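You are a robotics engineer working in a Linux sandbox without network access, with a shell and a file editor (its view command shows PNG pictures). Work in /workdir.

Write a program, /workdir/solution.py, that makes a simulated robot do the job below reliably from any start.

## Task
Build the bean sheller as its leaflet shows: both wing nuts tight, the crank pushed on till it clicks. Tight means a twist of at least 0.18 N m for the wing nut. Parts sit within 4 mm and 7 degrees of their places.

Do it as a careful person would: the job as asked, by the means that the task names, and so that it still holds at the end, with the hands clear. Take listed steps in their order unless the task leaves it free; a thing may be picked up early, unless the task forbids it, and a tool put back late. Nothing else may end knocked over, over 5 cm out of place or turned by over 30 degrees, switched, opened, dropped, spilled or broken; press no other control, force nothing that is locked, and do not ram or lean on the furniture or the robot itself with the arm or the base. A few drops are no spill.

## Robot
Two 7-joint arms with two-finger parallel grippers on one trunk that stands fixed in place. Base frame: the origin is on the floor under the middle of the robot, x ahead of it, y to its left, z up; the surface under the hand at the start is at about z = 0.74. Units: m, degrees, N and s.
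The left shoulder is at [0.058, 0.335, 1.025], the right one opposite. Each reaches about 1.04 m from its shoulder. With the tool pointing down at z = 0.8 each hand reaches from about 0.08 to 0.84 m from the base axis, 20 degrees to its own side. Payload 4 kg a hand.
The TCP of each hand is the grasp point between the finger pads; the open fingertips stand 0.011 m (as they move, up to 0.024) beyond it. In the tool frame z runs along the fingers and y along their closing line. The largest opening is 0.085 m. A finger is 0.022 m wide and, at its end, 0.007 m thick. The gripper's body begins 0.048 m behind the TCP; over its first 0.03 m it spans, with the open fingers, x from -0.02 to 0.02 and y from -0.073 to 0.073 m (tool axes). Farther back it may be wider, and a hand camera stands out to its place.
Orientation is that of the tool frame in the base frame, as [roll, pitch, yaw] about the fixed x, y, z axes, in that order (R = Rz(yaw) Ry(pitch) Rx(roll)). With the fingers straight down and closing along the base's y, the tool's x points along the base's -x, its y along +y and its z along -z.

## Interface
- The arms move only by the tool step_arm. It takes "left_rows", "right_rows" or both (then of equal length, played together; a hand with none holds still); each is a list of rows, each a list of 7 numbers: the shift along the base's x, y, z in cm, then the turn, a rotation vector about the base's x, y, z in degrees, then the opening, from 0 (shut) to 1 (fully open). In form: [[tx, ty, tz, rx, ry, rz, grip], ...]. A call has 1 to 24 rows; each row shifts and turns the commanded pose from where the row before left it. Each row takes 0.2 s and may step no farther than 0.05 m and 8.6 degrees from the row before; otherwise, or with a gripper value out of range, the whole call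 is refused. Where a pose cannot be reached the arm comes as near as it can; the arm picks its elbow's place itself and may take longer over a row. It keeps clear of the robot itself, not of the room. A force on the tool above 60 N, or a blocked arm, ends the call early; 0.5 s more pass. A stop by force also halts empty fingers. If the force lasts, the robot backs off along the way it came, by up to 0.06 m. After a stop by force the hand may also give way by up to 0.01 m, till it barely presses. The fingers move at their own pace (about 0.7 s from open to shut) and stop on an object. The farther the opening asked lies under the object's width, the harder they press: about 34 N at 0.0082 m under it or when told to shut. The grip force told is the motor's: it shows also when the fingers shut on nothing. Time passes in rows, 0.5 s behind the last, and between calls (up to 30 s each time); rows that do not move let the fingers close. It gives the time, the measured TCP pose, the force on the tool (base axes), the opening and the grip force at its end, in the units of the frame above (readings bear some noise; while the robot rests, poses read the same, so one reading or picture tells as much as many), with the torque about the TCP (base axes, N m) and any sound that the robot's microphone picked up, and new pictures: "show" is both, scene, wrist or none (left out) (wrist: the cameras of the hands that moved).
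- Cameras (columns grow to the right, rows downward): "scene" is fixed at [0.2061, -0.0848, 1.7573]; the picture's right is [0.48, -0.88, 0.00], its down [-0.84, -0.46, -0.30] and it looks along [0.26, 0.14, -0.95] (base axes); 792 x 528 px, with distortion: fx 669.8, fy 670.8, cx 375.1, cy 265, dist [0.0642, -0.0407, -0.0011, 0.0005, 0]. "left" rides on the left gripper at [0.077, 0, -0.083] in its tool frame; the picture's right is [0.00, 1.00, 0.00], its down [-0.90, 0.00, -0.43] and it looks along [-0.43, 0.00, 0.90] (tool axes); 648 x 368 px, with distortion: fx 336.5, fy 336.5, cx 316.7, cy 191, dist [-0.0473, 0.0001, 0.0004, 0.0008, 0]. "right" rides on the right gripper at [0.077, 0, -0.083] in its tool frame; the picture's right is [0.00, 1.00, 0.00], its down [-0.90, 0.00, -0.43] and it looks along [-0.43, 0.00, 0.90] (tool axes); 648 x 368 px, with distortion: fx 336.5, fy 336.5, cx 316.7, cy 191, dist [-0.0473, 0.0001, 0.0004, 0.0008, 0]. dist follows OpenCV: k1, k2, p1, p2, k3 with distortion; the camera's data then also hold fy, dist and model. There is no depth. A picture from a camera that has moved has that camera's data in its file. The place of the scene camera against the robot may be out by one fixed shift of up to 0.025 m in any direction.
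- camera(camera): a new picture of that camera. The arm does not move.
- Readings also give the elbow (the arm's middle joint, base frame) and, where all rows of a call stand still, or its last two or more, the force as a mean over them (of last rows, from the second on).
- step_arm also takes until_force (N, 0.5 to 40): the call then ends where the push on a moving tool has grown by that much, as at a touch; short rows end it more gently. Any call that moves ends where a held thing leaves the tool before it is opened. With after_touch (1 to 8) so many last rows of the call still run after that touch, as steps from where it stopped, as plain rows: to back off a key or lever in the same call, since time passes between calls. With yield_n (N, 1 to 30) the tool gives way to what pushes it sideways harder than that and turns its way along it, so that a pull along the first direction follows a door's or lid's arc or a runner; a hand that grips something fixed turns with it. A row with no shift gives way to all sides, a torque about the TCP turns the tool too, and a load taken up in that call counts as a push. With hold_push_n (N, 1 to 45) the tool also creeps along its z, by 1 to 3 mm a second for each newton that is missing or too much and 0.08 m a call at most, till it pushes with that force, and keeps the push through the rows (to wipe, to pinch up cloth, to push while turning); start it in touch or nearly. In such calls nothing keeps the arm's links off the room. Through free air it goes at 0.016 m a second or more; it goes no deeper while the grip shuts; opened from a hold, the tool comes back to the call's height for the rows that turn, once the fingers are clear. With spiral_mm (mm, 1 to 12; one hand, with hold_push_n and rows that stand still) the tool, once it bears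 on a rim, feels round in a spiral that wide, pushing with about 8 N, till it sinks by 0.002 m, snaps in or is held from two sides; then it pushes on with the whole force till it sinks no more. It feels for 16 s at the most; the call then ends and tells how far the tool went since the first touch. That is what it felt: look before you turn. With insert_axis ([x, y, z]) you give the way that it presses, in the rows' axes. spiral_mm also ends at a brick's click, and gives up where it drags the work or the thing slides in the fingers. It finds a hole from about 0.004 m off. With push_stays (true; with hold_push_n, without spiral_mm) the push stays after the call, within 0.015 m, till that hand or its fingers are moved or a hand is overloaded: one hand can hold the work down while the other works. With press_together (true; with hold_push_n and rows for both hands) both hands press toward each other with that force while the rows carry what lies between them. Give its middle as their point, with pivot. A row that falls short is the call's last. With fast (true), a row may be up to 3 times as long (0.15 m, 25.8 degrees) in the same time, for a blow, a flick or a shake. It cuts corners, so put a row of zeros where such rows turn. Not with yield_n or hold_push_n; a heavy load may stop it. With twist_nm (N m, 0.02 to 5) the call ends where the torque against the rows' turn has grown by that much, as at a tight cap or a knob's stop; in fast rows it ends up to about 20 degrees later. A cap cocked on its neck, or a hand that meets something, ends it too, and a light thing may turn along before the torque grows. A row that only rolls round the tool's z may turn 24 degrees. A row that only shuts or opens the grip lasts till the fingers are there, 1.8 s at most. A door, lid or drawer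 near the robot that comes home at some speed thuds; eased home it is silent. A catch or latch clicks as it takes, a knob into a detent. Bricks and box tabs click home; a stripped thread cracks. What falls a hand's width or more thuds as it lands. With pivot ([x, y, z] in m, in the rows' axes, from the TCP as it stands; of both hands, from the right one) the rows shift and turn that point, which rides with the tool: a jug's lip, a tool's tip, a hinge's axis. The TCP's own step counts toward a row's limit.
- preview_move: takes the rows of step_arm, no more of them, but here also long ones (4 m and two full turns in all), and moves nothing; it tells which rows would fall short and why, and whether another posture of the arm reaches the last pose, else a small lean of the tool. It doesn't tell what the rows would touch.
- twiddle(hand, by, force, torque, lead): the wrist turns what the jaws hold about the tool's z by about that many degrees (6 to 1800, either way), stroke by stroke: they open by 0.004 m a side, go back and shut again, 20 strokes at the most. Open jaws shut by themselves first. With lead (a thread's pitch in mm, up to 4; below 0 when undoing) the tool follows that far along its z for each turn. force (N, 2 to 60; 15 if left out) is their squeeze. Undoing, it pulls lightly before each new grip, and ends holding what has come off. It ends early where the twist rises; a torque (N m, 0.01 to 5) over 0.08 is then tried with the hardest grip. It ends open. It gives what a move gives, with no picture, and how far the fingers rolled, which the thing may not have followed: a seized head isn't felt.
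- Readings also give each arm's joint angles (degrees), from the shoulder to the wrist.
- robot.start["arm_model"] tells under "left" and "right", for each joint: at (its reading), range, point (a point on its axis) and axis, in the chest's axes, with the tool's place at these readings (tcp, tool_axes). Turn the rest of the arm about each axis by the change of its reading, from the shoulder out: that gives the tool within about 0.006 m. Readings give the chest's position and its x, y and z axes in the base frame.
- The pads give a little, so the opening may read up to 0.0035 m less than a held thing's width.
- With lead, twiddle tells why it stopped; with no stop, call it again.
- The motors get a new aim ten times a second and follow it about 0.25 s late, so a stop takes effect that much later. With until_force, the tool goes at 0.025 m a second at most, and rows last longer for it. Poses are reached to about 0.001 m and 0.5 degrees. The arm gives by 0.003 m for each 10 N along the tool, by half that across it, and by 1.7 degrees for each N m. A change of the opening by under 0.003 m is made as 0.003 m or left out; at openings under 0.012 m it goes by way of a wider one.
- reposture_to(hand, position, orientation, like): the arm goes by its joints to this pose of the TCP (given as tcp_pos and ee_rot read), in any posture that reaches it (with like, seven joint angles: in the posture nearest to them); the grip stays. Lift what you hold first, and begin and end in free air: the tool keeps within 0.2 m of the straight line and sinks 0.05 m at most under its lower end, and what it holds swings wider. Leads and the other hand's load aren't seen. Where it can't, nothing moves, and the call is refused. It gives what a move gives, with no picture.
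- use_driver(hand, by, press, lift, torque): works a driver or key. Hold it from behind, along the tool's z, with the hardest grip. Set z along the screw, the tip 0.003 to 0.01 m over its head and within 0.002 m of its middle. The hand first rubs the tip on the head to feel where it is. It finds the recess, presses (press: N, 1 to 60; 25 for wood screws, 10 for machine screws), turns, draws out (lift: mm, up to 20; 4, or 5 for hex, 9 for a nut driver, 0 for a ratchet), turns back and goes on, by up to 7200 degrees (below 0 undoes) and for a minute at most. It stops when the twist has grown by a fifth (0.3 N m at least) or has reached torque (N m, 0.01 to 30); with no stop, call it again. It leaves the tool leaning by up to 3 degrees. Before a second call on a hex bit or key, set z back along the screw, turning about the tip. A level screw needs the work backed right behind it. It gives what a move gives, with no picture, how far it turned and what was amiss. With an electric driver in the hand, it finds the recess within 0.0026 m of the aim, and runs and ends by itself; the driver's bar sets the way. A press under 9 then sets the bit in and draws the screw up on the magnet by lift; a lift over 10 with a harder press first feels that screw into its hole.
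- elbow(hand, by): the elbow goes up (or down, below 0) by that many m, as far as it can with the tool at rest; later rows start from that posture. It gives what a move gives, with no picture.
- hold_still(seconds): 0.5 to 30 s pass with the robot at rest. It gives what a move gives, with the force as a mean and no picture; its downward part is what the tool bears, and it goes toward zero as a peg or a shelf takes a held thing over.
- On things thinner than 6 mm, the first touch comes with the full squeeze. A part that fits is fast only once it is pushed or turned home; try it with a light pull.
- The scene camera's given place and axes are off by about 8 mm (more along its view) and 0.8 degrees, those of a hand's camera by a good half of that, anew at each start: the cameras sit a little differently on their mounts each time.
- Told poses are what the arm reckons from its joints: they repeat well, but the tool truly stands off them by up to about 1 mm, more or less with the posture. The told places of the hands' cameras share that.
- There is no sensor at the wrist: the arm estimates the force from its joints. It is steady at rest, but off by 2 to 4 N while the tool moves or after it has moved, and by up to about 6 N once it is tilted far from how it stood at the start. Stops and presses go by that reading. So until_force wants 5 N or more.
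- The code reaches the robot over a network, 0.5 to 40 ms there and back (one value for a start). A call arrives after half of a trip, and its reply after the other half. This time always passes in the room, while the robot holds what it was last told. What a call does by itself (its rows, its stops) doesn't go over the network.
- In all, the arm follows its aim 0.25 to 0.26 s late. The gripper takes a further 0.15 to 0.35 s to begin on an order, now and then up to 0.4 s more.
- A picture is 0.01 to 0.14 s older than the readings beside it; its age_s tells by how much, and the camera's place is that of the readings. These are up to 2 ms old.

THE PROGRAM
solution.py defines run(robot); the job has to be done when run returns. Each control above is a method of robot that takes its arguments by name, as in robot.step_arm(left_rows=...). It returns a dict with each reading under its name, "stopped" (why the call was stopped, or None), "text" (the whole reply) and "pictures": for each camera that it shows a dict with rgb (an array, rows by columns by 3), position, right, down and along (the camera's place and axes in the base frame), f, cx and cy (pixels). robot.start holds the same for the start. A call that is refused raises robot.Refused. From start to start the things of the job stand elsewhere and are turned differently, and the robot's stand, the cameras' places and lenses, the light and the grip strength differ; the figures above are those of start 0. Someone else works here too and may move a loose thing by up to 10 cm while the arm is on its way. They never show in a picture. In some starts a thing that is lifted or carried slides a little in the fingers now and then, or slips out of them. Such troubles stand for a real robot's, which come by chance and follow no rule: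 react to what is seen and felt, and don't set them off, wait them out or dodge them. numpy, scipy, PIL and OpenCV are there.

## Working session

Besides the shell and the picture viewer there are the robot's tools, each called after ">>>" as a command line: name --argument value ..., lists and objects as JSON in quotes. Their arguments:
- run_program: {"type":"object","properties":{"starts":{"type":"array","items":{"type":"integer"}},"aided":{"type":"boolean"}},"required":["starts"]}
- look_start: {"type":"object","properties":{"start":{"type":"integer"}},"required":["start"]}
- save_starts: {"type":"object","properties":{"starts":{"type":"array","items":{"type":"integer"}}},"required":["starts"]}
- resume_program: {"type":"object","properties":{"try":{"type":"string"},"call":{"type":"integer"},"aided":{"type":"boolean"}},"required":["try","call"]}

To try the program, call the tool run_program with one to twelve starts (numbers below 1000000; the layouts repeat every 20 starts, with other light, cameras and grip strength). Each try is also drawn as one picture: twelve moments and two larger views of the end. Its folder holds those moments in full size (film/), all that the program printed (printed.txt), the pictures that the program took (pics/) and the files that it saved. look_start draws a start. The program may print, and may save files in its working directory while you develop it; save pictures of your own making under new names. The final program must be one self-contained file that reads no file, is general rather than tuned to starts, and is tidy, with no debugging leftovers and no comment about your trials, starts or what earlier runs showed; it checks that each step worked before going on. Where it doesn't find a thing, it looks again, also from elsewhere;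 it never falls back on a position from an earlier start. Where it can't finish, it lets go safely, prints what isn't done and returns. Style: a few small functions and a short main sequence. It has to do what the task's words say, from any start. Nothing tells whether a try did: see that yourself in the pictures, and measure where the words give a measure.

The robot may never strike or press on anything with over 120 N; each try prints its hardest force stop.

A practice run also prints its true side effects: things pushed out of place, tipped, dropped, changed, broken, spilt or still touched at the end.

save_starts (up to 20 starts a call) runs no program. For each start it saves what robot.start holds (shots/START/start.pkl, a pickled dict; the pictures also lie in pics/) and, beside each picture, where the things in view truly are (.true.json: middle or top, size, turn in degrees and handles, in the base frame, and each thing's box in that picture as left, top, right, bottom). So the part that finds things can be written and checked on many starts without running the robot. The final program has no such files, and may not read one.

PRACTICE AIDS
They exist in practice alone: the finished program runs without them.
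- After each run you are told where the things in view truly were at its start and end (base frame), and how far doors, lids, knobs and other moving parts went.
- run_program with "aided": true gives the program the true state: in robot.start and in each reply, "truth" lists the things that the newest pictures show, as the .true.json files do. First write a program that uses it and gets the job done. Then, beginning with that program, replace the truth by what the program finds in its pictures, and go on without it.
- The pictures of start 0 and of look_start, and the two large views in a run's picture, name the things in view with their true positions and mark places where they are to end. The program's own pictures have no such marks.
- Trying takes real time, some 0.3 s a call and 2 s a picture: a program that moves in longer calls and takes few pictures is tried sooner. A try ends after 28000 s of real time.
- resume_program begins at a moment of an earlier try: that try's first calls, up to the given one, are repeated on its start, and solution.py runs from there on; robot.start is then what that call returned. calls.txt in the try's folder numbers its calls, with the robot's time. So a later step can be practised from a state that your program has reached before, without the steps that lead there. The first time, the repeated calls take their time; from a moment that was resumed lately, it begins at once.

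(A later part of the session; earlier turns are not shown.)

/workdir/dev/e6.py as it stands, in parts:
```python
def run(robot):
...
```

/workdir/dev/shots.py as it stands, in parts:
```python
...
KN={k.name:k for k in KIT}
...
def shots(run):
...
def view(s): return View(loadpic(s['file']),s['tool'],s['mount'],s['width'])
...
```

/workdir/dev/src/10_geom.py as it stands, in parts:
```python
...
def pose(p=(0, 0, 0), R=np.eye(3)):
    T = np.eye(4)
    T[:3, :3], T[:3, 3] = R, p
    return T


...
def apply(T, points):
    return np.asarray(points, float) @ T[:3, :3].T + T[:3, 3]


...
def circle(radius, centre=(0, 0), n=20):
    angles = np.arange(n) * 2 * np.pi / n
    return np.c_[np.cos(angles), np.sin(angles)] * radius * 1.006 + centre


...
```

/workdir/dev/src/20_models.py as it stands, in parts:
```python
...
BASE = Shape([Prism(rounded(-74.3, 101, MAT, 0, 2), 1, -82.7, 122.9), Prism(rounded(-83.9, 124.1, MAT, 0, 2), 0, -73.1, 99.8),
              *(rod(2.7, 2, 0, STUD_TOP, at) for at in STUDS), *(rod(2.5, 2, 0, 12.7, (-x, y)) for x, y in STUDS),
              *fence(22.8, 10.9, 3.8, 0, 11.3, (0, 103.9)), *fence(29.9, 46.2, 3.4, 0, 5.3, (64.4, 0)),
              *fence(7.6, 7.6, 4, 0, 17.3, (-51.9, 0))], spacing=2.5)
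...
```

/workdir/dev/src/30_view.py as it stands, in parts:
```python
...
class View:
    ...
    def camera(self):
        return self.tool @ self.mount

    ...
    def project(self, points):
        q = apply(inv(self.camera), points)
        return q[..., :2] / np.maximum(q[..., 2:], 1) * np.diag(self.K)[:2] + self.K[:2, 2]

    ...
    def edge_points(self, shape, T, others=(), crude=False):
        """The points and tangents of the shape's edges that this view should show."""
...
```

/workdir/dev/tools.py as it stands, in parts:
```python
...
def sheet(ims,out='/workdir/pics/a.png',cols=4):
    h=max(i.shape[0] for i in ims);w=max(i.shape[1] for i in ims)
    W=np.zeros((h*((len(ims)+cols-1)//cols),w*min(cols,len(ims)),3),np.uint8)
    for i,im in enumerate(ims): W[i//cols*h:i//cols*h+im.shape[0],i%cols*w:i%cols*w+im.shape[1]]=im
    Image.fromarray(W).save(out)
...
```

>>> run_program --starts '[0,21,22,23,24,25,36,37]'

```text
start 0: the program ran to its end; ended at 1199 s after 559 calls; force stops 0; side effects: none; picture: runs/011_start0/film.png
truly, at the start (base frame, m): side frame middle [0.573, 0.23, 0.811], turned -90.0 degrees; brass bearing middle [0.556, -0.162, 0.76], turned -20.0 degrees; white bearing middle [0.56, -0.098, 0.767], turned 118.0 degrees; black bearing middle [0.589, -0.282, 0.764], turned 165.0 degrees; red buffer middle [0.639, -0.23, 0.748], turned 11.0 degrees; side frame middle [0.573, 0.29, 0.811], turned -90.0 degrees; brass bearing middle [0.642, -0.298, 0.755], turned -112.0 degrees; white bearing middle [0.526, -0.205, 0.767], turned -90.0 degrees; black bearing middle [0.57, -0.234, 0.764], turned 97.0 degrees; red buffer middle [0.671, -0.242, 0.748], turned 93.0 degrees; black roller middle [0.477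, 0.347, 0.772], turned 0.0 degrees; white roller middle [0.407, 0.336, 0.772], turned 0.0 degrees; feed chute middle [0.666, 0.436, 0.774], turned -21.0 degrees; gear guard middle [0.672, 0.34, 0.795], turned 163.0 degrees; top plate middle [0.333, 0.335, 0.765], turned -90.0 degrees; pod pan middle [0.318, 0.035, 0.765], turned -22.0 degrees
truly, at the end (base frame, m): side frame middle [0.504, 0.102, 0.825], turned 90.0 degrees; brass bearing middle [0.503, 0.102, 0.814], turned -89.0 degrees; white bearing middle [0.504, -0.022, 0.837], turned 90.0 degrees; black bearing middle [0.504, 0.102, 0.865], turned -89.0 degrees; red buffer middle [0.505, -0.027, 0.879], turned -14.0 degrees; side frame middle [0.504, -0.022, 0.825], turned -90.0 degrees; brass bearing middle [0.504, -0.022, 0.814], turned 92.0 degrees; white bearing middle [0.504, 0.103, 0.837], turned -90.0 degrees; black bearing middle [0.503, -0.021, 0.865], turned 90.0 degrees; red buffer middle [0.496, 0.122, 0.87], turned -52.0 degrees; black roller middle [0.503, 0.053, 0.822], turned 0.0 degrees; white roller middle [0.504, 0.043, 0.853], turned 0.0 degrees; feed chute middle [0.455, 0.04, 0.8], turned -90.0 degrees; top plate middle [0.504, 0.041, 0.891], turned -90.0 degrees; pod pan middle [0.57, 0.039, 0.782], turned -90.0 degrees; wing nut middle [0.375, -0.361, 0.759], turned 149.0 degrees
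cpu 135.373054892

start 21: the program crashed; ended at 788 s after 336 calls; force stops 0; side effects: none; picture: runs/011_start21/film.png
truly, at the start (base frame, m): side frame middle [0.573, 0.08, 0.811], turned -90.0 degrees; brass bearing middle [0.551, -0.305, 0.76], turned -34.0 degrees; white bearing middle [0.683, -0.354, 0.755], turned 124.0 degrees; black bearing middle [0.661, -0.452, 0.752], turned 5.0 degrees; red buffer middle [0.672, -0.405, 0.748], turned -98.0 degrees; side frame middle [0.573, 0.14, 0.811], turned -90.0 degrees; brass bearing middle [0.621, -0.365, 0.76], turned -155.0 degrees; white bearing middle [0.552, -0.234, 0.767], turned 4.0 degrees; black bearing middle [0.538, -0.405, 0.764], turned -91.0 degrees; red buffer middle [0.57, -0.462, 0.76], turned 24.0 degrees; black roller middle [0.477, 0.197, 0.772], turned 0.0 degrees; white roller middle [0.407, 0.186, 0.772], turned 0.0 degrees; feed chute middle [0.546, 0.237, 0.786], turned -164.0 degrees; gear guard middle [0.731, 0.303, 0.753], turned 6.0 degrees; top plate middle [0.333, 0.185, 0.765], turned -90.0 degrees; pod pan middle [0.295, -0.171, 0.765], turned 84.0 degrees
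truly, at the end (base frame, m): side frame middle [0.502, -0.048, 0.825], turned -90.0 degrees; brass bearing middle [0.502, -0.173, 0.814], turned 89.0 degrees; white bearing middle [0.503, -0.047, 0.842], turned 90.0 degrees; black bearing middle [0.661, -0.452, 0.752], turned 5.0 degrees; red buffer middle [0.672, -0.405, 0.748], turned -98.0 degrees; side frame middle [0.502, -0.172, 0.825], turned 90.0 degrees; brass bearing middle [0.502, -0.047, 0.814], turned 90.0 degrees; white bearing middle [0.502, -0.172, 0.838], turned 90.0 degrees; black bearing middle [0.538, -0.405, 0.764], turned -91.0 degrees; red buffer middle [0.57, -0.462, 0.76], turned 24.0 degrees; black roller middle [0.502, -0.096, 0.822], turned 0.0 degrees; white roller middle [0.503, -0.107, 0.856], turned 13.0 degrees; feed chute middle [0.546, 0.237, 0.786], turned -164.0 degrees; gear guard middle [0.731, 0.303, 0.753], turned 6.0 degrees; top plate middle [0.333, 0.185, 0.765], turned -90.0 degrees; pod pan middle [0.295, -0.171, 0.765], turned 84.0 degrees
Traceback (most recent call last):
  File "solution.py", line 1414, in fit_in
    (put_in if move.seat else set_down)(bench, move)
    ~~~~~~~~~~~~~~~~~~~~~~~~~~~~~~~~~~~^^^^^^^^^^^^^
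  File "solution.py", line 1384, in put_in
    part = let_go(arm, move.end.opening)
  File "solution.py", line 1362, in let_go
    arm.move(backed(arm.tool, 25), 5)
    ~~~~~~~~^^^^^^^^^^^^^^^^^^^^^^^^^
  File "solution.py", line 865, in move
    raise Snag(f"the {self.name} hand fell short")
<run_path>.Snag: the left hand fell short

During handling of the above exception, another exception occurred:

Traceback (most recent call last):
  File "solution.py", line 1474, in run
    fit_in(b,seat);b.arms[0].grip(b.arms[0].opening);save(b,S,f'{i} {seat.kind.name}')
    ~~~~~~^^^^^^^^
  File "solution.py", line 1417, in fit_in
    recover(bench, move)
    ~~~~~~~^^^^^^^^^^^^^
  File "solution.py", line 1405, in recover
    bench.look_around(point)
    ~~~~~~~~~~~~~~~~~^^^^^^^
  File "solution.py", line 1123, in look_around
    self.review(views)
    ~~~~~~~~~~~^^^^^^^
  File "solution.py", line 1108, in review
    if showing and self.check(part, part.T, showing, FLAT)[1] < SEEN:
                   ^^^^^^^^^^^^^^^^^^^^^^^^^^^^^^^^^^^^^^^^^^^^^^^^^
TypeError: '<' not supported between instances of 'NoneType' and 'float'

start 22: the program crashed; ended at 747 s after 317 calls; force stops 0; side effects: none; picture: runs/011_start22/film.png
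truly, at the start (base frame, m): side frame middle [0.623, 0.28, 0.811], turned -90.0 degrees; brass bearing middle [0.581, -0.114, 0.76], turned -174.0 degrees; white bearing middle [0.652, -0.159, 0.767], turned 59.0 degrees; black bearing middle [0.716, -0.155, 0.752], turned 50.0 degrees; red buffer middle [0.733, -0.274, 0.748], turned -46.0 degrees; side frame middle [0.623, 0.34, 0.811], turned -90.0 degrees; brass bearing middle [0.625, -0.044, 0.76], turned 43.0 degrees; white bearing middle [0.672, -0.236, 0.767], turned 121.0 degrees; black bearing middle [0.591, -0.207, 0.764], turned -108.0 degrees; red buffer middle [0.632, -0.256, 0.76], turned -174.0 degrees; black roller middle [0.528, 0.397, 0.772], turned 0.0 degrees; white roller middle [0.458, 0.386, 0.772], turned 0.0 degrees; feed chute middle [0.627, 0.485, 0.786], turned -90.0 degrees; gear guard middle [0.745, 0.399, 0.762], turned -89.0 degrees; top plate middle [0.383, 0.385, 0.765], turned -90.0 degrees; pod pan middle [0.355, 0.025, 0.765], turned 42.0 degrees
truly, at the end (base frame, m): side frame middle [0.553, 0.028, 0.825], turned 90.0 degrees; brass bearing middle [0.553, 0.153, 0.814], turned -90.0 degrees; white bearing middle [0.552, 0.153, 0.838], turned 90.0 degrees; black bearing middle [0.716, -0.155, 0.752], turned 50.0 degrees; red buffer middle [0.733, -0.274, 0.748], turned -46.0 degrees; side frame middle [0.552, 0.153, 0.825], turned -90.0 degrees; brass bearing middle [0.553, 0.028, 0.815], turned 90.0 degrees; white bearing middle [0.553, 0.028, 0.842], turned 90.0 degrees; black bearing middle [0.591, -0.207, 0.764], turned -108.0 degrees; red buffer middle [0.632, -0.256, 0.76], turned -174.0 degrees; black roller middle [0.553, 0.101, 0.824], turned -14.0 degrees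; white roller middle [0.552, 0.094, 0.855], turned -13.0 degrees; feed chute middle [0.627, 0.485, 0.786], turned -90.0 degrees; gear guard middle [0.745, 0.399, 0.762], turned -89.0 degrees; top plate middle [0.383, 0.385, 0.765], turned -90.0 degrees; pod pan middle [0.355, 0.025, 0.765], turned 42.0 degrees
Traceback (most recent call last):
  File "solution.py", line 1414, in fit_in
    (put_in if move.seat else set_down)(bench, move)
    ~~~~~~~~~~~~~~~~~~~~~~~~~~~~~~~~~~~^^^^^^^^^^^^^
  File "solution.py", line 1384, in put_in
    part = let_go(arm, move.end.opening)
  File "solution.py", line 1362, in let_go
    arm.move(backed(arm.tool, 25), 5)
    ~~~~~~~~^^^^^^^^^^^^^^^^^^^^^^^^^
  File "solution.py", line 865, in move
    raise Snag(f"the {self.name} hand fell short")
<run_path>.Snag: the left hand fell short

During handling of the above exception, another exception occurred:

Traceback (most recent call last):
  File "solution.py", line 1474, in run
    fit_in(b,seat);b.arms[0].grip(b.arms[0].opening);save(b,S,f'{i} {seat.kind.name}')
    ~~~~~~^^^^^^^^
  File "solution.py", line 1417, in fit_in
    recover(bench, move)
    ~~~~~~~^^^^^^^^^^^^^
  File "solution.py", line 1405, in recover
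    bench.look_around(point)
    ~~~~~~~~~~~~~~~~~^^^^^^^
  File "solution.py", line 1123, in look_around
    self.review(views)
    ~~~~~~~~~~~^^^^^^^
  File "solution.py", line 1108, in review
    if showing and self.check(part, part.T, showing, FLAT)[1] < SEEN:
                   ^^^^^^^^^^^^^^^^^^^^^^^^^^^^^^^^^^^^^^^^^^^^^^^^^
TypeError: '<' not supported between instances of 'NoneType' and 'float'

start 23: the program ran to its end; ended at 614 s after 264 calls; force stops 0; side effects: bs mid1 is still touched; picture: runs/011_start23/film.png
truly, at the start (base frame, m): side frame middle [0.623, 0.13, 0.811], turned -90.0 degrees; brass bearing middle [0.616, -0.211, 0.76], turned 86.0 degrees; white bearing middle [0.724, -0.423, 0.755], turned -71.0 degrees; black bearing middle [0.643, -0.4, 0.764], turned -141.0 degrees; red buffer middle [0.577, -0.302, 0.76], turned 131.0 degrees; side frame middle [0.623, 0.19, 0.811], turned -90.0 degrees; brass bearing middle [0.713, -0.37, 0.748], turned -144.0 degrees; white bearing middle [0.702, -0.281, 0.754], turned -54.0 degrees; black bearing middle [0.583, -0.251, 0.764], turned 80.0 degrees; red buffer middle [0.573, -0.411, 0.76], turned -54.0 degrees; black roller middle [0.527, 0.247, 0.772], turned 0.0 degrees; white roller middle [0.457, 0.236, 0.772], turned 0.0 degrees; feed chute middle [0.677, 0.338, 0.786], turned -33.0 degrees; gear guard middle [0.761, 0.252, 0.753], turned -3.0 degrees; top plate middle [0.383, 0.235, 0.765], turned -90.0 degrees; pod pan middle [0.401, 0.066, 0.765], turned 84.0 degrees
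truly, at the end (base frame, m): side frame middle [0.553, 0.003, 0.825], turned -90.0 degrees; brass bearing middle [0.553, -0.121, 0.814], turned 89.0 degrees; white bearing middle [0.552, 0.003, 0.842], turned 90.0 degrees; black bearing middle [0.643, -0.4, 0.764], turned -141.0 degrees; red buffer middle [0.577, -0.302, 0.76], turned 131.0 degrees; side frame middle [0.553, -0.121, 0.825], turned -91.0 degrees; brass bearing middle [0.553, 0.003, 0.814], turned 90.0 degrees; white bearing middle [0.552, -0.122, 0.882], turned 89.0 degrees; black bearing middle [0.583, -0.251, 0.764], turned 80.0 degrees; red buffer middle [0.573, -0.411, 0.76], turned -54.0 degrees; black roller middle [0.553, -0.046, 0.822], turned -1.0 degrees; white roller middle [0.457, 0.236, 0.772], turned 0.0 degrees; feed chute middle [0.677, 0.338, 0.786], turned -33.0 degrees; gear guard middle [0.761, 0.252, 0.753], turned -3.0 degrees; top plate middle [0.383, 0.235, 0.765], turned -90.0 degrees; pod pan middle [0.401, 0.066, 0.765], turned 84.0 degrees
snag stuck with load
cpu 64.260692744

start 24: the program did not end by itself; ended at 145 s after 38 calls; force stops 0; side effects: none; picture: runs/011_start24/film.png
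truly, at the start (base frame, m): side frame middle [0.573, 0.13, 0.811], turned -90.0 degrees; brass bearing middle [0.643, -0.396, 0.754], turned -119.0 degrees; white bearing middle [0.594, -0.18, 0.767], turned -40.0 degrees; black bearing middle [0.588, -0.365, 0.764], turned -90.0 degrees; red buffer middle [0.596, -0.409, 0.76], turned -104.0 degrees; side frame middle [0.573, 0.19, 0.811], turned -90.0 degrees; brass bearing middle [0.646, -0.318, 0.748], turned 22.0 degrees; white bearing middle [0.543, -0.232, 0.767], turned -56.0 degrees; black bearing middle [0.544, -0.385, 0.764], turned 96.0 degrees; red buffer middle [0.591, -0.259, 0.76], turned -165.0 degrees; black roller middle [0.477, 0.247, 0.772], turned 0.0 degrees; white roller middle [0.407, 0.236, 0.772], turned 0.0 degrees; feed chute middle [0.643, 0.335, 0.774], turned -147.0 degrees; gear guard middle [0.652, 0.225, 0.795], turned -27.0 degrees; top plate middle [0.333, 0.235, 0.765], turned -90.0 degrees; pod pan middle [0.344, -0.099, 0.765], turned 26.0 degrees
truly, at the end (base frame, m): side frame middle [0.573, 0.13, 0.811], turned -90.0 degrees; brass bearing middle [0.643, -0.396, 0.754], turned -119.0 degrees; white bearing middle [0.594, -0.18, 0.767], turned -40.0 degrees; black bearing middle [0.588, -0.365, 0.764], turned -90.0 degrees; red buffer middle [0.596, -0.409, 0.76], turned -104.0 degrees; side frame middle [0.573, 0.19, 0.811], turned -90.0 degrees; brass bearing middle [0.646, -0.318, 0.748], turned 22.0 degrees; white bearing middle [0.543, -0.232, 0.767], turned -56.0 degrees; black bearing middle [0.544, -0.385, 0.764], turned 96.0 degrees; red buffer middle [0.591, -0.259, 0.76], turned -165.0 degrees; black roller middle [0.477, 0.247, 0.772], turned 0.0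 degrees; white roller middle [0.407, 0.236, 0.772], turned 0.0 degrees; feed chute middle [0.643, 0.335, 0.774], turned -147.0 degrees; gear guard middle [0.652, 0.225, 0.795], turned -27.0 degrees; top plate middle [0.333, 0.235, 0.765], turned -90.0 degrees; pod pan middle [0.344, -0.099, 0.765], turned 26.0 degrees

start 25: the program ran to its end; ended at 583 s after 249 calls; force stops 0; side effects: bs mid0 is still touched; picture: runs/011_start25/film.png
truly, at the start (base frame, m): side frame middle [0.573, 0.18, 0.811], turned -90.0 degrees; brass bearing middle [0.655, -0.341, 0.748], turned 157.0 degrees; white bearing middle [0.648, -0.252, 0.752], turned 42.0 degrees; black bearing middle [0.597, -0.334, 0.764], turned 144.0 degrees; red buffer middle [0.552, -0.159, 0.76], turned 107.0 degrees; side frame middle [0.573, 0.24, 0.811], turned -90.0 degrees; brass bearing middle [0.588, -0.269, 0.76], turned 96.0 degrees; white bearing middle [0.526, -0.255, 0.767], turned -90.0 degrees; black bearing middle [0.526, -0.315, 0.764], turned -90.0 degrees; red buffer middle [0.526, -0.375, 0.76], turned -90.0 degrees; black roller middle [0.478, 0.297, 0.772], turned 0.0 degrees; white roller middle [0.408, 0.286, 0.772], turned 0.0 degrees; feed chute middle [0.668, 0.355, 0.774], turned 133.0 degrees; gear guard middle [0.558, 0.345, 0.807], turned -15.0 degrees; top plate middle [0.333, 0.285, 0.765], turned -90.0 degrees; pod pan middle [0.341, -0.023, 0.765], turned 171.0 degrees
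truly, at the end (base frame, m): side frame middle [0.504, -0.071, 0.825], turned -90.0 degrees; brass bearing middle [0.503, -0.072, 0.814], turned 90.0 degrees; white bearing middle [0.648, -0.252, 0.777], turned -104.0 degrees; black bearing middle [0.597, -0.334, 0.764], turned 144.0 degrees; side frame middle [0.504, 0.052, 0.825], turned 90.0 degrees; brass bearing middle [0.503, 0.053, 0.814], turned 90.0 degrees; white bearing middle [0.503, 0.053, 0.837], turned -90.0 degrees; black bearing middle [0.526, -0.315, 0.764], turned -90.0 degrees; red buffer middle [0.526, -0.375, 0.76], turned -90.0 degrees; black roller middle [0.503, 0.004, 0.822], turned 0.0 degrees; white roller middle [0.408, 0.286, 0.772], turned 0.0 degrees; feed chute middle [0.668, 0.355, 0.774], turned 133.0 degrees; gear guard middle [0.558, 0.345, 0.807], turned -15.0 degrees; top plate middle [0.333, 0.285, 0.765], turned -90.0 degrees; pod pan middle [0.341, -0.023, 0.765], turned 171.0 degrees; wing nut middle [0.464, -0.193, 0.759], turned 84.0 degrees
snag stuck with load
cpu 80.788274755

start 36: the program ran to its end; ended at 1179 s after 552 calls; force stops 0; side effects: none; picture: runs/011_start36/film.png
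truly, at the start (base frame, m): side frame middle [0.623, 0.28, 0.811], turned -90.0 degrees; brass bearing middle [0.613, -0.038, 0.76], turned -45.0 degrees; white bearing middle [0.7, -0.144, 0.755], turned -42.0 degrees; black bearing middle [0.702, -0.271, 0.752], turned -107.0 degrees; red buffer middle [0.621, -0.251, 0.76], turned -58.0 degrees; side frame middle [0.623, 0.34, 0.811], turned -90.0 degrees; brass bearing middle [0.695, -0.205, 0.748], turned 0.0 degrees; white bearing middle [0.634, -0.106, 0.767], turned -91.0 degrees; black bearing middle [0.587, -0.205, 0.764], turned -26.0 degrees; red buffer middle [0.576, -0.275, 0.76], turned -90.0 degrees; black roller middle [0.527, 0.397, 0.772], turned 0.0 degrees; white roller middle [0.457, 0.386, 0.772], turned 0.0 degrees; feed chute middle [0.626, 0.437, 0.786], turned 11.0 degrees; gear guard middle [0.706, 0.387, 0.795], turned 13.0 degrees; top plate middle [0.383, 0.385, 0.765], turned -90.0 degrees; pod pan middle [0.379, 0.185, 0.765], turned 10.0 degrees
truly, at the end (base frame, m): side frame middle [0.552, 0.152, 0.825], turned 91.0 degrees; brass bearing middle [0.552, 0.152, 0.814], turned -89.0 degrees; black bearing middle [0.553, 0.151, 0.87], turned -90.0 degrees; red buffer middle [0.557, 0.171, 0.876], turned 46.0 degrees; side frame middle [0.554, 0.027, 0.825], turned 90.0 degrees; white bearing middle [0.552, 0.152, 0.842], turned -89.0 degrees; black roller middle [0.552, 0.103, 0.822], turned 1.0 degrees; white roller middle [0.553, 0.091, 0.856], turned 15.0 degrees; feed chute middle [0.505, 0.09, 0.8], turned -90.0 degrees; top plate middle [0.553, 0.091, 0.888], turned -90.0 degrees; pod pan middle [0.619, 0.091, 0.779], turned 90.0 degrees; wing nut middle [0.389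, -0.056, 0.759], turned -16.0 degrees; wing nut middle [0.45, -0.301, 0.759], turned -155.0 degrees; sheller crank middle [0.408, -0.125, 0.762], turned -180.0 degrees; sheller base middle [0.566, 0.11, 0.829], turned -90.0 degrees; plywood work board middle [0.508, 0.105, 0.757], turned -90.0 degrees
cpu 159.868605927

start 37: the program ran to its end; ended at 351 s after 138 calls; force stops 0; side effects: none; picture: runs/011_start37/film.png
truly, at the start (base frame, m): side frame middle [0.523, 0.23, 0.811], turned -90.0 degrees; brass bearing middle [0.49, -0.225, 0.76], turned 1.0 degrees; white bearing middle [0.484, -0.33, 0.767], turned 46.0 degrees; black bearing middle [0.547, -0.219, 0.764], turned 138.0 degrees; red buffer middle [0.55, -0.27, 0.76], turned -27.0 degrees; side frame middle [0.523, 0.29, 0.811], turned -90.0 degrees; brass bearing middle [0.599, -0.202, 0.748], turned -39.0 degrees; white bearing middle [0.481, -0.092, 0.767], turned 31.0 degrees; black bearing middle [0.631, -0.313, 0.752], turned -144.0 degrees; red buffer middle [0.474, -0.279, 0.76], turned 105.0 degrees; black roller middle [0.428, 0.347, 0.772], turned 0.0 degrees; white roller middle [0.358, 0.336, 0.772], turned 0.0 degrees; feed chute middle [0.553, 0.41, 0.786], turned 88.0 degrees; gear guard middle [0.621, 0.329, 0.795], turned -12.0 degrees; top plate middle [0.283, 0.335, 0.765], turned -90.0 degrees; pod pan middle [0.3, 0.113, 0.765], turned -49.0 degrees
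truly, at the end (base frame, m): side frame middle [0.453, -0.022, 0.825], turned 90.0 degrees; brass bearing middle [0.453, 0.103, 0.814], turned 90.0 degrees; white bearing middle [0.484, -0.33, 0.767], turned 46.0 degrees; black bearing middle [0.547, -0.219, 0.764], turned 138.0 degrees; red buffer middle [0.55, -0.27, 0.76], turned -28.0 degrees; side frame middle [0.453, 0.103, 0.825], turned -90.0 degrees; brass bearing middle [0.599, -0.202, 0.748], turned -39.0 degrees; white bearing middle [0.481, -0.092, 0.767], turned 31.0 degrees; black bearing middle [0.631, -0.313, 0.752], turned -144.0 degrees; red buffer middle [0.474, -0.279, 0.76], turned 105.0 degrees; black roller middle [0.428, 0.347, 0.772], turned 0.0 degrees; white roller middle [0.358, 0.336, 0.772], turned 0.0 degrees; feed chute middle [0.553, 0.41, 0.786], turned 88.0 degrees; gear guard middle [0.621, 0.329, 0.795], turned -12.0 degrees; top plate middle [0.283, 0.335, 0.765], turned -90.0 degrees; pod pan middle [0.3, 0.113, 0.765], turned -49.0 degrees
snag there is no way to take the brass bearing
cpu 67.225799996
```

```bash
cd /workdir/dev; tail -n +21 regen.txt
```

```text
start24 brass bearing [0.12 0.9 ] err 3.5 tilt 15 true 22 [ 136.79 -334.85  -16.7 ]
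start32 gear guard [ 0.12 -0.03] err 2.0 tilt 89 true 88 [177.47 238.82 -15.82]
top plate      20 min q [0.39 0.75] med [0.47 0.82 0.69] t 1.3 others []
gear guard     20 min q [ 0.12 -0.03] med [0.33 0.5  0.7 ] t 2.6 others [0.03 0.01 0.   0.  ]
feed chute     20 min q [0.28 0.25] med [0.32 0.89 0.73] t 4.2 others [0.05 0.03 0.01 0.01]
crank          20 min q [0.33 0.22] med [0.36 0.32] t 0.9 others []
white roller   20 min q [0.26 0.41] med [0.29 0.73 0.7 ] t 2.2 others [0.03 0.02 0.02 0.02]
black roller   20 min q [0.25 0.55] med [0.27 0.77 0.88] t 1.0 others []
pod pan        20 min q [0.2  0.38] med [0.23 0.59 1.11] t 1.0 others [ 0.02 -0.02]
side frame     40 min q [0.21 0.07] med [0.26 0.53 0.69] t 1.0 others [0.27 0.05 0.03 0.02]
red buffer     40 min q [0.33 0.62] med [0.49 0.83 0.53] t 0.6 others []
brass bearing  39 min q [0.16 0.36] med [0.24 0.78 0.67] t 1.1 others [0.14 0.14 0.12 0.09]
black bearing  40 min q [0.15 0.13] med [0.27 0.61 0.48] t 1.5 others [0.15 0.08 0.05 0.03]
white bearing  40 min q [ 0.19 -0.29] med [0.26 0.32 0.52] t 1.9 others [0.28 0.28 0.23 0.23]
wing nut       40 min q [0.16 0.1 ] med [0.29 0.53 1.48] t 1.2 others [0.16 0.16 0.07 0.06]
```

```bash
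cd /workdir/runs; for s in 21 22; do echo == $s; grep -A40 "saved 3" 011_start$s/log.txt | cut -c1-170 | grep -v "in hand\|before grasp\|gripped"; done; echo; tail -3 011_start24/log.txt; cat 011_start24/printed.txt; tail -3 011_start24/calls.txt
```

```text
== 21
[188 511s] == saved 3 brass bearing
[188 511s] move black roller right 5.1 [ -25.72  292.06   18.62 -119.31  119.98   14.98] [   0.     -3.18   69.02 -119.27  119.27   15.7 ] True
[206 535s] base seen [-0.12  0.2  -0.05 -0.21 -0.12 -0.03] 0.55
[214 547s] sink stopped in row 6 (right hand): the force on the tool changed [-0.22  0.2   3.86 -0.14  0.    0.09] [ 1.6 -2.3 -1.1]
[216 556s] spiral [-0.92  3.72 -1.14  1.17 -0.37  1.28]
[217 557s] sink None [-0.01 -0.03 -1.66  0.    0.   -0.  ] [ 1.7 -1.2 -0.4]
[221 561s] seated [-1.03  3.39 -2.27  0.73 -0.86  0.72] 0.34 300
[225 573s] seated [-0.64  0.86 -1.86  0.62  1.03  1.25] 0.35 233
[226 574s] == saved 4 black roller
[226 574s] move white bearing right 2.0 [ 180.31 -243.89    3.92  171.78   52.11    0.17] [ -0.    62.    95.41 180.     0.     0.  ] True
[243 598s] base seen [-0.14  0.16  0.18  0.22 -0.21 -0.05] 0.52
[243 598s] mate seen [-0.57  0.27 -0.   -0.09  0.02  1.02] 0.7
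[251 611s] sink None [-0.25  0.09  0.47 -0.01 -0.29 -0.28] [ 0.5 -1.8  0.3]
[255 615s] seated [-0.75  1.02  3.3  -0.1  -0.27  0.5 ] 0.39 171
[258 622s] seated [-1.35 -0.89  3.35 -2.38  2.18  1.22] 0.46 237
[259 623s] == saved 5 white bearing
[259 623s] move white bearing right 3.9 [  49.48 -126.53   15.59 -123.71  115.12   15.84] [  2.69 -62.    92.05 178.46   0.   -23.49] True
[277 654s] base seen [-0.26  0.14  0.11 -0.1  -0.29 -0.05] 0.48
[277 654s] mate seen [-0.07 -0.85 -0.01 -0.12 -0.13  0.59] 0.68
[285 667s] sink None [-0.08 -0.24 -0.99 -0.27 -0.17  0.08] [ 0.6 -2.4 -1.2]
[289 671s] seated [ 0.94  0.75  0.87 -0.02 -0.04  0.88] 0.37 150
[293 678s] seated [-0.31 -0.05  0.23 -0.64  0.27  0.63] 0.41 242
[294 679s] == saved 6 white bearing
[294 679s] move white roller left 0.9 [-95.55 300.9   15.63 127.11 126.94  -0.56] [  0.     6.    96.95 127.28 127.28  -0.  ] True
[311 705s] base seen [ 0.25 -0.    0.04  0.14  0.   -0.02] 0.57
== 22
[174 442s] == saved 3 brass bearing
[174 442s] move black roller left 0.9 [ -26.37  300.96   15.36  126.85 -127.28    0.47] [   0.      6.     65.95  127.28 -127.28    0.  ] True
[192 469s] base seen [ 0.2   0.17  0.   -0.28 -0.03  0.05] 0.54
[200 484s] sink None [ 0.16 -0.16  0.81 -0.74  0.24 -0.4 ] [-2.21  0.69  5.6 ]
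[204 489s] seated [ 0.46  0.07 -1.02 -0.87 -0.17 -0.46] 0.38 314
[207 503s] seated [ 0.73 -2.4   1.21 -1.31 -0.39 -0.08] 0.35 282
[208 504s] == saved 4 black roller
[208 504s] move white bearing left 4.0 [  96.81 -247.31   15.36  168.22  -46.21   22.18] [ -2.69  62.    95.05 178.46  -0.    23.49] True
[225 537s] base seen [ 0.47  0.63  0.46  0.08 -0.14  0.03] 0.48
[225 537s] mate seen [ 0.16  0.37 -0.   -0.01  0.06  0.35] 0.73
[233 552s] sink None [-0.03  0.29  1.54 -0.02  0.1  -0.11] [-0.2 -0.4  2.3]
[237 557s] seated [-1.15 -2.05  0.32 -0.12 -0.47 -0.33] 0.42 233
[240 564s] seated [-1.13 -1.02 -0.27  1.   -0.3  -0.12] 0.39 230
[241 566s] == saved 5 white bearing
[241 566s] move white bearing right 2.1 [ 119.04 -325.5    16.17  173.23   47.8     0.33] [ -0.   -62.    98.41 180.     0.     0.  ] True
[258 600s] base seen [-0.09 -0.12  0.71 -0.25 -0.1   0.03] 0.5
[258 600s] mate seen [-0.13 -0.2  -0.01  0.07  0.06 -0.29] 0.69
[266 614s] sink None [-0.17 -0.48 -1.62  0.12  0.21  0.06] [-0.3 -1.6  0.2]
[270 619s] seated [-0.06 -0.55  4.86 -1.75 -0.38 -0.56] 0.37 181
[274 627s] seated [ 1.55  0.76  4.66 -2.59 -0.45 -1.01] 0.44 198
[275 628s] == saved 6 white bearing
[275 628s] move white roller left 0.8 [-96.03 300.8   15.46 127.09 127.1   -0.41] [  0.     6.    96.95 127.28 127.28  -0.  ] True
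[292 658s] base seen [ 0.18  0.12 -0.23  0.08  0.01 -0.02] 0.56
[300 670s] sink stopped in row 8 (left hand): the force on the tool changed  [ 0.3  -0.76  2.57 -0.84 -0.37  0.05] [ 0.8 -0.5  1.2]
[302 688s] spiral [-0.95  1.64  0.27 -0.83 -1.18  1.15]

[38 145s] found pod pan [-159.24  -38.97  -13.53   -0.83    0.2   115.77] [0.21 0.57]
[38 145s] found side frame [ 70.62 250.14 -14.43   0.01  -0.   179.54] [0.39 0.89]
[38 145s] found side frame [ 70.3  190.35 -14.69   0.16  -0.16 179.92] [0.35 0.62]
36 131.5 s camera
37 145.3 s reposture_to
38 145.3 s camera
```

```bash
cd /workdir/dev; dmesg 2>/dev/null | tail -3; cat /sys/fs/cgroup/memory.events 2>/dev/null; cat > v1.py <<'EOF'
from shots import *
import sys
ims=[]
for a in sys.argv[1:]:
    run,n,*p=a.split(':');S=shots(run);s=S[max(k for k in S if k<=int(n))];v=view(s)
    P=np.array([float(x) for x in p[0].split(',')]);c=v.project(P[:3]);r=P[3]*336/np.linalg.norm(v.camera[:3,3]-P[:3])
    k=400/(2*r);M=np.array([[k,0,200-k*c[0]],[0,k,200-k*c[1]]])
    im=cv2.warpAffine(v.rgb,M,(400,400),flags=cv2.INTER_CUBIC);im=(255*(im/255.)**0.8).astype(np.uint8)
    if len(p)>1:
        items=[(BASE,pose())]+[(KN[n].shape,T) for n,T in s['parts']]+([(KN[s['load']].shape,s['tool']@s['hold'])] if s['load'] else [])
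        for it in items:
            for q in v.project(v.edge_points(*it,[o for o in items if o is not it])[0])@M[:,:2].T+M[:,2]: cv2.circle(im,(int(q[0]*8),int(q[1]*8)),6,(255,0,255),-1,cv2.LINE_AA,3)
    cv2.putText(im,f'{run[-2:]} {s["n"]}',(5,20),0,.6,(255,255,0),2);ims.append(im)
sheet(ims,cols=4)
EOF
python3 v1.py 011_start21:258:0,62,65,35 011_start21:293:0,-62,65,35 011_start22:274:0,-62,65,35 011_start22:240:0,62,65,35 011_start21:225:0,62,60,45 011_start22:207:0,62,60,45 011_start21:243:0,62,140,40 011_start22:258:0,-62,140,40
```

```text
(no output)
```

View /workdir/pics/a.png

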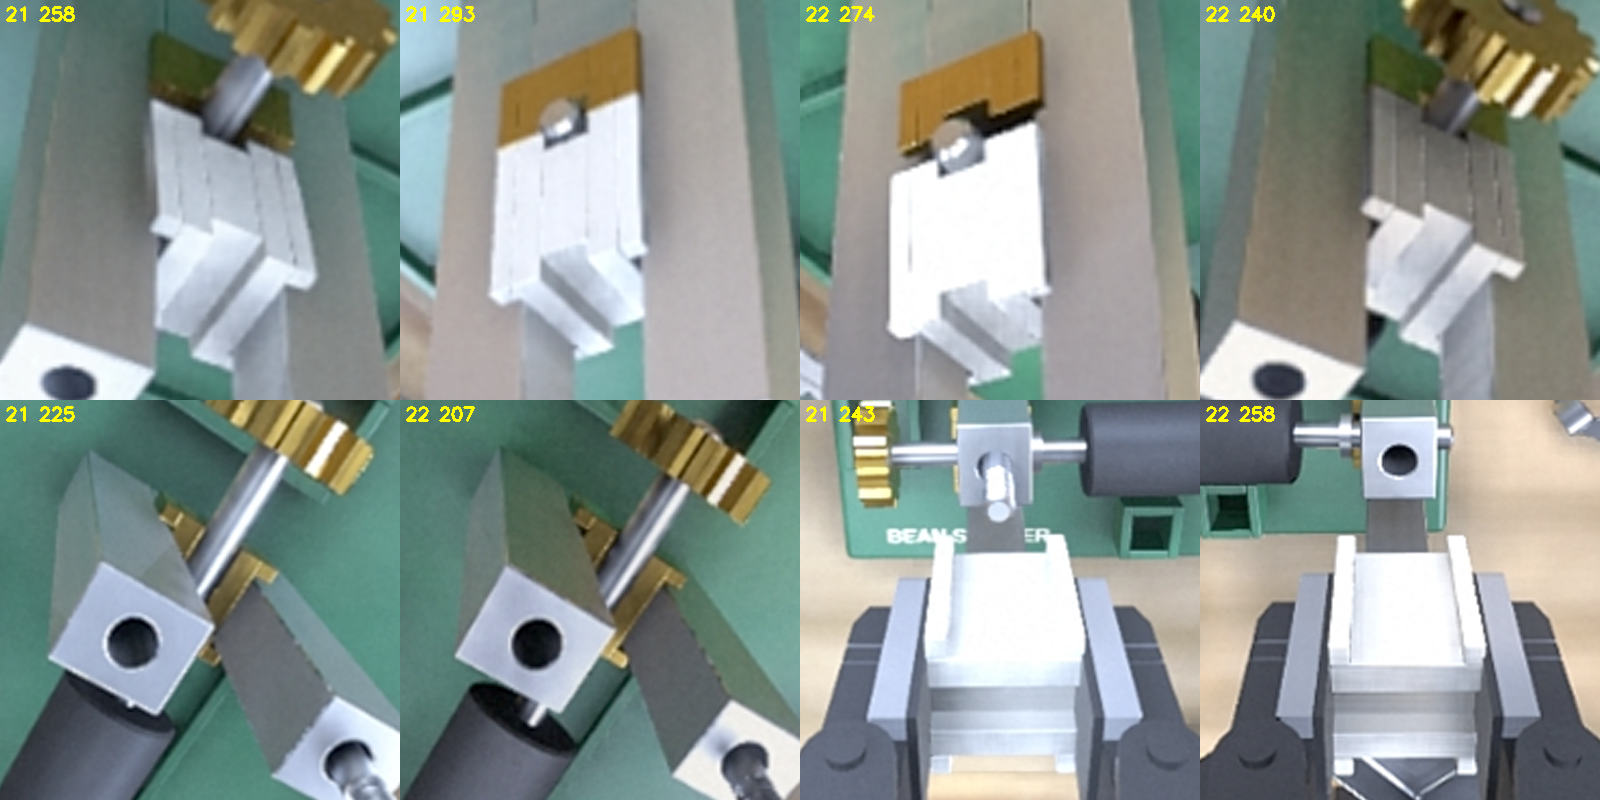

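```bash
cd /workdir/runs; f(){ cut -c1-200; }; echo 21; tail -8 011_start21/log.txt|f; sed -n '316,330p' 011_start21/texts.txt | cut -c1-330; echo 23; tail -12 011_start23/log.txt|f; echo 25; tail -6 011_start25/log.txt|f; tail -4 011_start25/texts.txt | cut -c1-400; echo 37; grep "found.*bear\|leaflet" 011_start37/log.txt
```

```text
21
[305 697s] gripped 28.8 33.7 [-1.6 -0.9  1.6] [ 0.22 -0.4   0.18 -0.19  0.07 -0.08]
[307 699s] in hand [-1.33  0.06  1.08  0.01 -2.37  0.01] 0.36 28.8
[311 705s] in hand [ 0.45 -0.06 -0.65  0.18  1.68  0.  ] 0.36 28.8
[311 705s] base seen [ 0.25 -0.    0.04  0.14  0.   -0.02] 0.57
[319 716s] sink stopped in row 7 (left hand): the force on the tool changed  [-0.37 -0.18  2.39  0.39 -0.32  0.09] [-1.7 -0.   2.5]
[321 733s] spiral [ 0.01  1.1   1.4   0.28 -0.42 -1.02]
[322 734s] sink None [ 0.32  0.3   1.31 -0.1   0.    0.1 ] [-8.69 -5.62 12.6 ]
[324 738s] SNAG the left hand fell short
316 step_arm {} None |  []
317 step_arm {} None |  []
318 step_arm {} None |  []
319 step_arm {'until_force': 6} stopped in row 7 (left hand): the force on the tool changed by as much as was asked; the commanded pose now lies on the row's line, as far along as the tool got |  []
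320 camera {'camera': 'left'} None | taken []
321 step_arm {'hold_push_n': 8, 'spiral_mm': 4, 'insert_axis': [2.056656295679816e-05, -0.00029661856874073676, -0.9999999557972197]} None |  []
322 step_arm {'until_force': 6} None |  []
323 step_arm {} None |  []
324 step_arm {} None |  []
325 camera {'camera': 'left'} None | taken []
326 step_arm {} None |  []
327 step_arm {} None |  []
328 step_arm {} None |  []
329 step_arm {} None |  []
330 reposture_to {'hand': 'left', 'position': [0.5196049149586275, -0.09638519788625417, 0.9925538635428195], 'like': [38.421483142276074, 58.28919267034911, -6.559284316940344, 22.685402830969654, -1.1832214582186247, 106.61450780273756, 137.57626714057633], 'orientation': [-179.98274461907332, -9.998796960326908, 179.915352563
23
[236 566s] seated [ 0.84 -0.93  4.68  1.16  0.2  -0.16] 0.33 183
[239 573s] seated [-0.2   0.85  2.72  2.09  0.77  0.81] 0.41 237
[240 574s] == saved 5 white bearing
[240 574s] move white bearing right 14.5 [ 144.18 -224.59    0.35 -133.94  -45.41  -78.2 ] [-12.47 -62.    98.59  -0.   150.    -0.  ] True
[245 590s] before grasp [-0.19  0.03  0.31  1.08  0.3  -0.8 ] 0.35
[252 599s] gripped 23.9 33.9 [ 0.9 -1.   1.2] [ 0.94  0.73  0.03 -0.06  0.04 -0.07]
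[254 601s] in hand [-0.39 -0.06  0.3  -0.6   0.    0.32] 0.32 23.9
[262 612s] in hand [-3.9   0.16  1.08 -0.17 10.28 -0.21] 0.32 23.9
[262 612s] base seen [-0.23 -0.37  0.79 -0.04  0.02 -0.09] 0.4
[262 612s] mate seen [ 0.14 -0.68 -0.01  0.02  0.   -0.66] 0.38
[263 614s] SNAG stopped in row 5 (right hand): the force on the tool changed by as much as was asked; the commanded pose now lies on the row's line, as far along as the tool got
[264 614s] SNAG stuck with load
25
[235 538s] move white bearing left 17.4 [ 133.21 -239.25    3.09  160.31  -18.43   66.96] [-147.69  102.31   12.55  140.78   58.31  -58.31] False
[239 566s] before grasp [ 1.39  0.04  0.06  0.46 -0.85  0.71] 0.41
[246 578s] gripped 28.1 30.4 [-0.5 -0.2  1.5] [ 0.23  0.19 -0.31  0.13  0.02 -0.12]
[248 580s] in hand [-1.18  0.08  1.57 -0.22  7.02 -0.13] 0.51 28.1
[248 580s] SNAG no clear way for the left hand
[249 580s] SNAG stuck with load
246 step_arm {} None |  []
247 step_arm {} None |  []
248 camera {'camera': 'left'} None | taken []
249 camera {'camera': 'left'} None | taken []
37
[38 148s] leaflet [175.74   9.79 -25.1 ] 0.53
[38 148s] found brass bearing [  36.9  -264.75  -14.57   -0.05   -0.69   90.57] [0.25 0.55]
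[38 148s] found brass bearing [ 145.79 -241.82  -26.76   -0.37   -0.19   50.11] [0.24 0.61]
[38 148s] found black bearing [  93.53 -258.75  -13.66   -0.03   -0.13   47.84] [0.28 0.63]
[38 148s] found black bearing [ 177.69 -352.57  -26.17   -0.07   -0.25  125.97] [0.27 0.51]
[38 148s] found white bearing [  31.   -369.93  -14.88   -0.43    0.13  135.97] [0.27 0.23]
[38 148s] found white bearing [  27.95 -131.49  -14.35    0.08   -0.2   121.75] [ 0.25 -0.27]
```

```bash
cd /workdir/runs; for s in 0 36; do echo == $s; grep -A100 "saved 9" 011_start$s/log.txt | cut -c1-150 | grep -v "before grasp\|gripped\|base seen\|saved"; done
```

```text
== 0
[391 865s] move red buffer right 5.3 [ 167.02 -281.9     9.58 -180.     -0.     -0.53] [ -0.    62.   143.77 180.    -0.     0.  ] True
[403 911s] in hand [-5.92  0.03  8.08  0.15  2.4   0.  ] 0.34 14.1
[407 916s] in hand [-0.05 -0.1   0.02  0.11  0.42  0.04] 0.37 14.1
[407 916s] mate seen [-0.55 -0.78 -0.02  0.01 -0.01 -0.13] 0.5
[415 927s] sink stopped in row 5 (right hand): the force on the tool changed [-0.6   0.35  2.65  0.25  0.37  0.39] [-0.91 -1.8   0.7 ]
[417 936s] spiral [ 1.62  5.3  -2.55  0.15  0.47  0.19]
[418 938s] sink None [-0.49 -0.17 -0.28 -0.1   0.1   0.1 ] [-1.1 -1.3 -1. ]
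[422 942s] seated [ 1.96 -2.3  13.89 -0.08  0.49  0.02] 0.3 94
[424 950s] seated [ 1.97 -0.11 12.06 -0.2   0.19  0.03] 0.23 104
[425 951s] move red buffer right 6.8 [ 139.69 -269.95   11.13 -179.91   -0.     -0.38] [  3.9  -64.25 145.27 173.87 -46.59   0.  ] True
[437 994s] in hand [ 0.62 -0.35  0.17  0.35 -3.17  0.1 ] 0.34 14.4
[441 1000s] in hand [-4.68  0.11  6.    0.12  1.72  0.01] 0.36 14.4
[441 1000s] mate seen [ 0.35  0.58 -0.    0.02  0.   -0.2 ] 0.29
[449 1010s] sink None [-0.3   0.82  0.59 -0.02 -0.13  0.16] [-1.5 -1.4  0.7]
[453 1015s] seated [-0.66 -2.43 -0.47  0.36  0.19 -0.  ] 0.18 84
[455 1020s] seated [-1.71 -2.46 -0.62  0.26 -0.42 -0.01] 0.19 86
[456 1021s] move pod pan right 4.6 [-174.64   19.65   18.74 -176.15   33.84   -0.12] [  90.8     0.     33.18  127.28 -127.28    0.  ] True
[468 1042s] in hand [-2.99  0.46  2.21 -0.36 -1.25 -0.11] 0.28 2.9
[472 1050s] in hand [ 0.3  -0.16 -0.38  0.49  0.54  0.03] 0.33 2.9
[479 1059s] sink None [ 0.2  -0.28  1.68 -0.13  0.27 -0.35] [-0.9 -1.6  2.5]
[483 1064s] seated [ 2.5  -2.2   3.42 -0.56 -0.87 -0.56] 0.35 447
[485 1067s] seated [ 2.82  0.43 -0.78  0.19  0.28  0.38] 0.35 501
[486 1068s] move feed chute left 1.1 [ 163.02  394.34   42.03 -146.89 -102.3    -0.35] [-51.9    0.    67.97 180.     0.     0.  ] True
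[499 1092s] in hand [-0.24  0.01  1.05 -0.22 -0.66  0.09] 0.47 56.0
[503 1099s] in hand [ 0.24 -0.01  0.2   0.2   0.09  0.1 ] 0.4 56.0
[510 1108s] sink stopped in row 5 (left hand): the force on the tool changed  [ 0.11 -0.15 16.4   0.2  -0.15  0.13] [0.9 0.9 3.2]
[512 1116s] spiral [ 0.53  0.5  -0.69  2.8  -1.65 -0.11]
[513 1117s] sink None [-0.03 -0.04 -0.69 -0.    0.1  -0.1 ] [0.  1.5 4.8]
[517 1122s] seated [ 1.48 -0.13 -1.59 -0.57  0.15  0.39] 0.39 264
[520 1130s] seated [ 2.76  1.44 -0.09  0.98 -0.7   0.55] 0.45 318
[521 1131s] move top plate left 4.3 [-169.11  296.02   11.29 -127.37 -126.75   -0.28] [  0.     0.   134.97 127.28 127.28  -0.  ] True
[535 1152s] in hand [-0.45 -0.06  0.2  -0.16 -0.07 -0.01] 0.57 56.0
[539 1160s] in hand [ 0.06  0.06 -0.12 -0.05  0.22  0.01] 0.53 56.0
[546 1170s] sink stopped in row 10 (left hand): the force on the tool changed [ 0.27 -0.16  9.92  0.44 -0.01 -0.09] [-1.79  2.4   1.2 ]
[548 1177s] spiral [ 0.33 -0.52  2.05 -3.56 -0.2  -0.08]
[549 1179s] sink stopped in row 3 (left hand): the force on the tool changed  [ 0.01 -0.16  2.05 -0.1  -0.    0.  ] [-0.7  0.1  3. ]
[551 1188s] spiral [-0.43  1.49  2.14  0.4   0.14 -0.7 ]
[552 1190s] sink None [ 0.16 -0.21  1.94  0.   -0.21  0.1 ] [-2.1  1.2  6.1]
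[556 1195s] seated [ 0.17  0.06  2.07 -3.35 -0.21 -0.44] 0.57 233
[558 1198s] seated [ 0.75  0.84  3.04 -2.87 -0.62 -0.47] 0.44 335
== 36
[384 847s] move red buffer right 6.7 [  66.65 -342.1    23.58  -83.31  144.13   10.4 ] [ -1.03  62.   145.72   0.   165.    -0.  ] True
[396 894s] in hand [-5.79 -0.19  8.99 -0.01 -0.57 -0.02] 0.44 14.4
[402 911s] in hand [-0.14 -0.04  0.02 -0.1   0.22  0.02] 0.38 14.4
[402 911s] mate seen [-0.1   0.32  0.01  0.01 -0.    0.26] 0.19
[410 921s] sink None [-0.62  0.63  3.29  0.34  0.33 -0.15] [2.01 1.59 4.4 ]
[412 939s] spiral [-5.14  3.53 -0.29  0.43  1.1   0.66]
[413 940s] sink stopped in row 2 (right hand): the force on the tool changed [-0.01  0.05  0.04  0.2   0.1   0.23] [1.41 2.39 1.4 ]
[417 945s] seated [ 2.94  0.05  6.08 -0.47  0.56 -0.07] 0.15 92
[419 948s] seated [-0.05 -1.87 -0.09 -0.32 -0.13 -0.  ] 0.12 83
[420 950s] move red buffer right 5.4 [  22.26 -365.2    21.35  155.78  -89.94    0.58] [ -0.   -62.   143.77 180.    -0.     0.  ] True
[433 989s] in hand [-4.54 -0.    6.01 -0.28  1.52  0.02] 0.39 14.0
[437 994s] in hand [-0.08 -0.21 -0.01  0.03  0.62  0.03] 0.35 14.0
[437 994s] mate seen [-0.21 -0.3  -0.   -0.01  0.01 -0.55] 0.38
[445 1004s] sink None [ 0.36  0.78  0.76  0.25 -0.33 -0.21] [-0.49  1.7   2.4 ]
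[449 1009s] seated [ 0.8  -2.25  8.15  0.28  0.69  0.03] 0.45 92
[451 1016s] seated [-0.04 -2.61 11.08  1.21  0.69  0.02] 0.46 104
[452 1017s] move pod pan left 4.9 [-169.24   68.45   18.34 -179.15  -15.84   -0.1 ] [ 90.8    0.    33.18 127.28 127.28  -0.  ] True
[465 1043s] in hand [-0.42  0.32  0.06  0.18 -1.75 -0.48] 0.35 2.9
[469 1052s] in hand [-0.37  0.05  0.15 -0.12  1.12  0.57] 0.39 2.9
[476 1062s] sink None [ 0.15 -0.58 -1.17  0.04 -0.36  0.28] [-0.   1.6 -1.1]
[480 1066s] seated [ 2.34  1.36  2.11  0.6  -0.22  0.14] 0.4 404
[482 1069s] seated [ 0.2   0.19 -0.66  0.46  0.13  0.45] 0.38 490
[483 1070s] move feed chute left 0.6 [  73.25  344.69   53.46 -112.99 -139.24   -0.11] [-51.9    0.    67.97 180.     0.     0.  ] True
[497 1091s] in hand [-0.58  0.01  0.5  -0.38 -0.25 -0.01] 0.47 56.2
[501 1100s] in hand [ 0.33  0.08 -0.04  0.04  0.15 -0.01] 0.43 56.2
[508 1109s] sink stopped in row 5 (left hand): the force on the tool changed  [ 0.19  0.59 17.1  -0.01 -0.03 -0.07] [-0.6  0.8 -0.6]
[510 1116s] spiral [ 2.6  -0.24 -0.56  0.88 -2.03 -0.35]
[511 1118s] sink None [ 0.08  0.11 -0.57  0.1  -0.   -0.1 ] [-0.1 -0.5  2.7]
[515 1122s] seated [ 1.87 -1.22 -1.26 -0.59  0.16 -0.04] 0.41 264
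[519 1132s] seated [ 2.95  0.75  0.03  1.04 -0.3   0.07] 0.45 318
[520 1133s] move top plate left 1.9 [-170.34  294.71   11.83  127.5   127.03   -0.71] [  0.     0.   134.97 127.28 127.28  -0.  ] True
[534 1153s] in hand [-0.58  0.03 -0.16 -0.01  0.26  0.02] 0.56 56.2
[538 1160s] in hand [-0.05 -0.05 -0.05 -0.06 -0.02  0.06] 0.52 56.2
[545 1171s] sink None [-0.33  0.51 -0.93 -0.12  0.04  0.13] [0.1 0.6 0.2]
[549 1176s] seated [-0.05  0.05 -0.42 -0.2  -0.38 -0.28] 0.57 231
[551 1178s] seated [-0.16  0.26 -0.02  0.12  0.06 -0.32] 0.46 337
```

```bash
cd /workdir/dev; cat > v2.py <<'EOF'
from shots import *
import sys
# in-hand crops: run:n[:m]
ims=[]
for a in sys.argv[1:]:
    run,n,*p=a.split(':');S=shots(run);s=S[max(k for k in S if k<=int(n))];v=view(s)
    sh=KN[s['load']].shape;T=s['tool']@s['hold'];P=apply(s['tool'],(0,0,18));c=v.project(P);r=float(p[0] if p and p[0] else 25)*336/np.linalg.norm(v.camera[:3,3]-P)
    k=400/(2*r);M=np.array([[k,0,200-k*c[0]],[0,k,200-k*c[1]]])
    im=cv2.warpAffine(v.rgb,M,(400,400),flags=cv2.INTER_CUBIC);im=(255*(im/255.)**0.8).astype(np.uint8)
    if len(p)<2:
        for q in v.project(v.edge_points(sh,T)[0])@M[:,:2].T+M[:,2]: cv2.circle(im,(int(q[0]*8),int(q[1]*8)),7,(0,255,255),-1,cv2.LINE_AA,3)
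    cv2.putText(im,f'{run[-2:]} {s["n"]}',(5,20),0,.6,(255,255,0),2);ims.append(im)
sheet(ims,cols=4)
EOF
python3 v2.py 011_start0:403 011_start0:437 011_start0:441 011_start36:396 011_start36:433 011_start23:254 011_start23:262 011_start25:248
```

```text
(no output)
```

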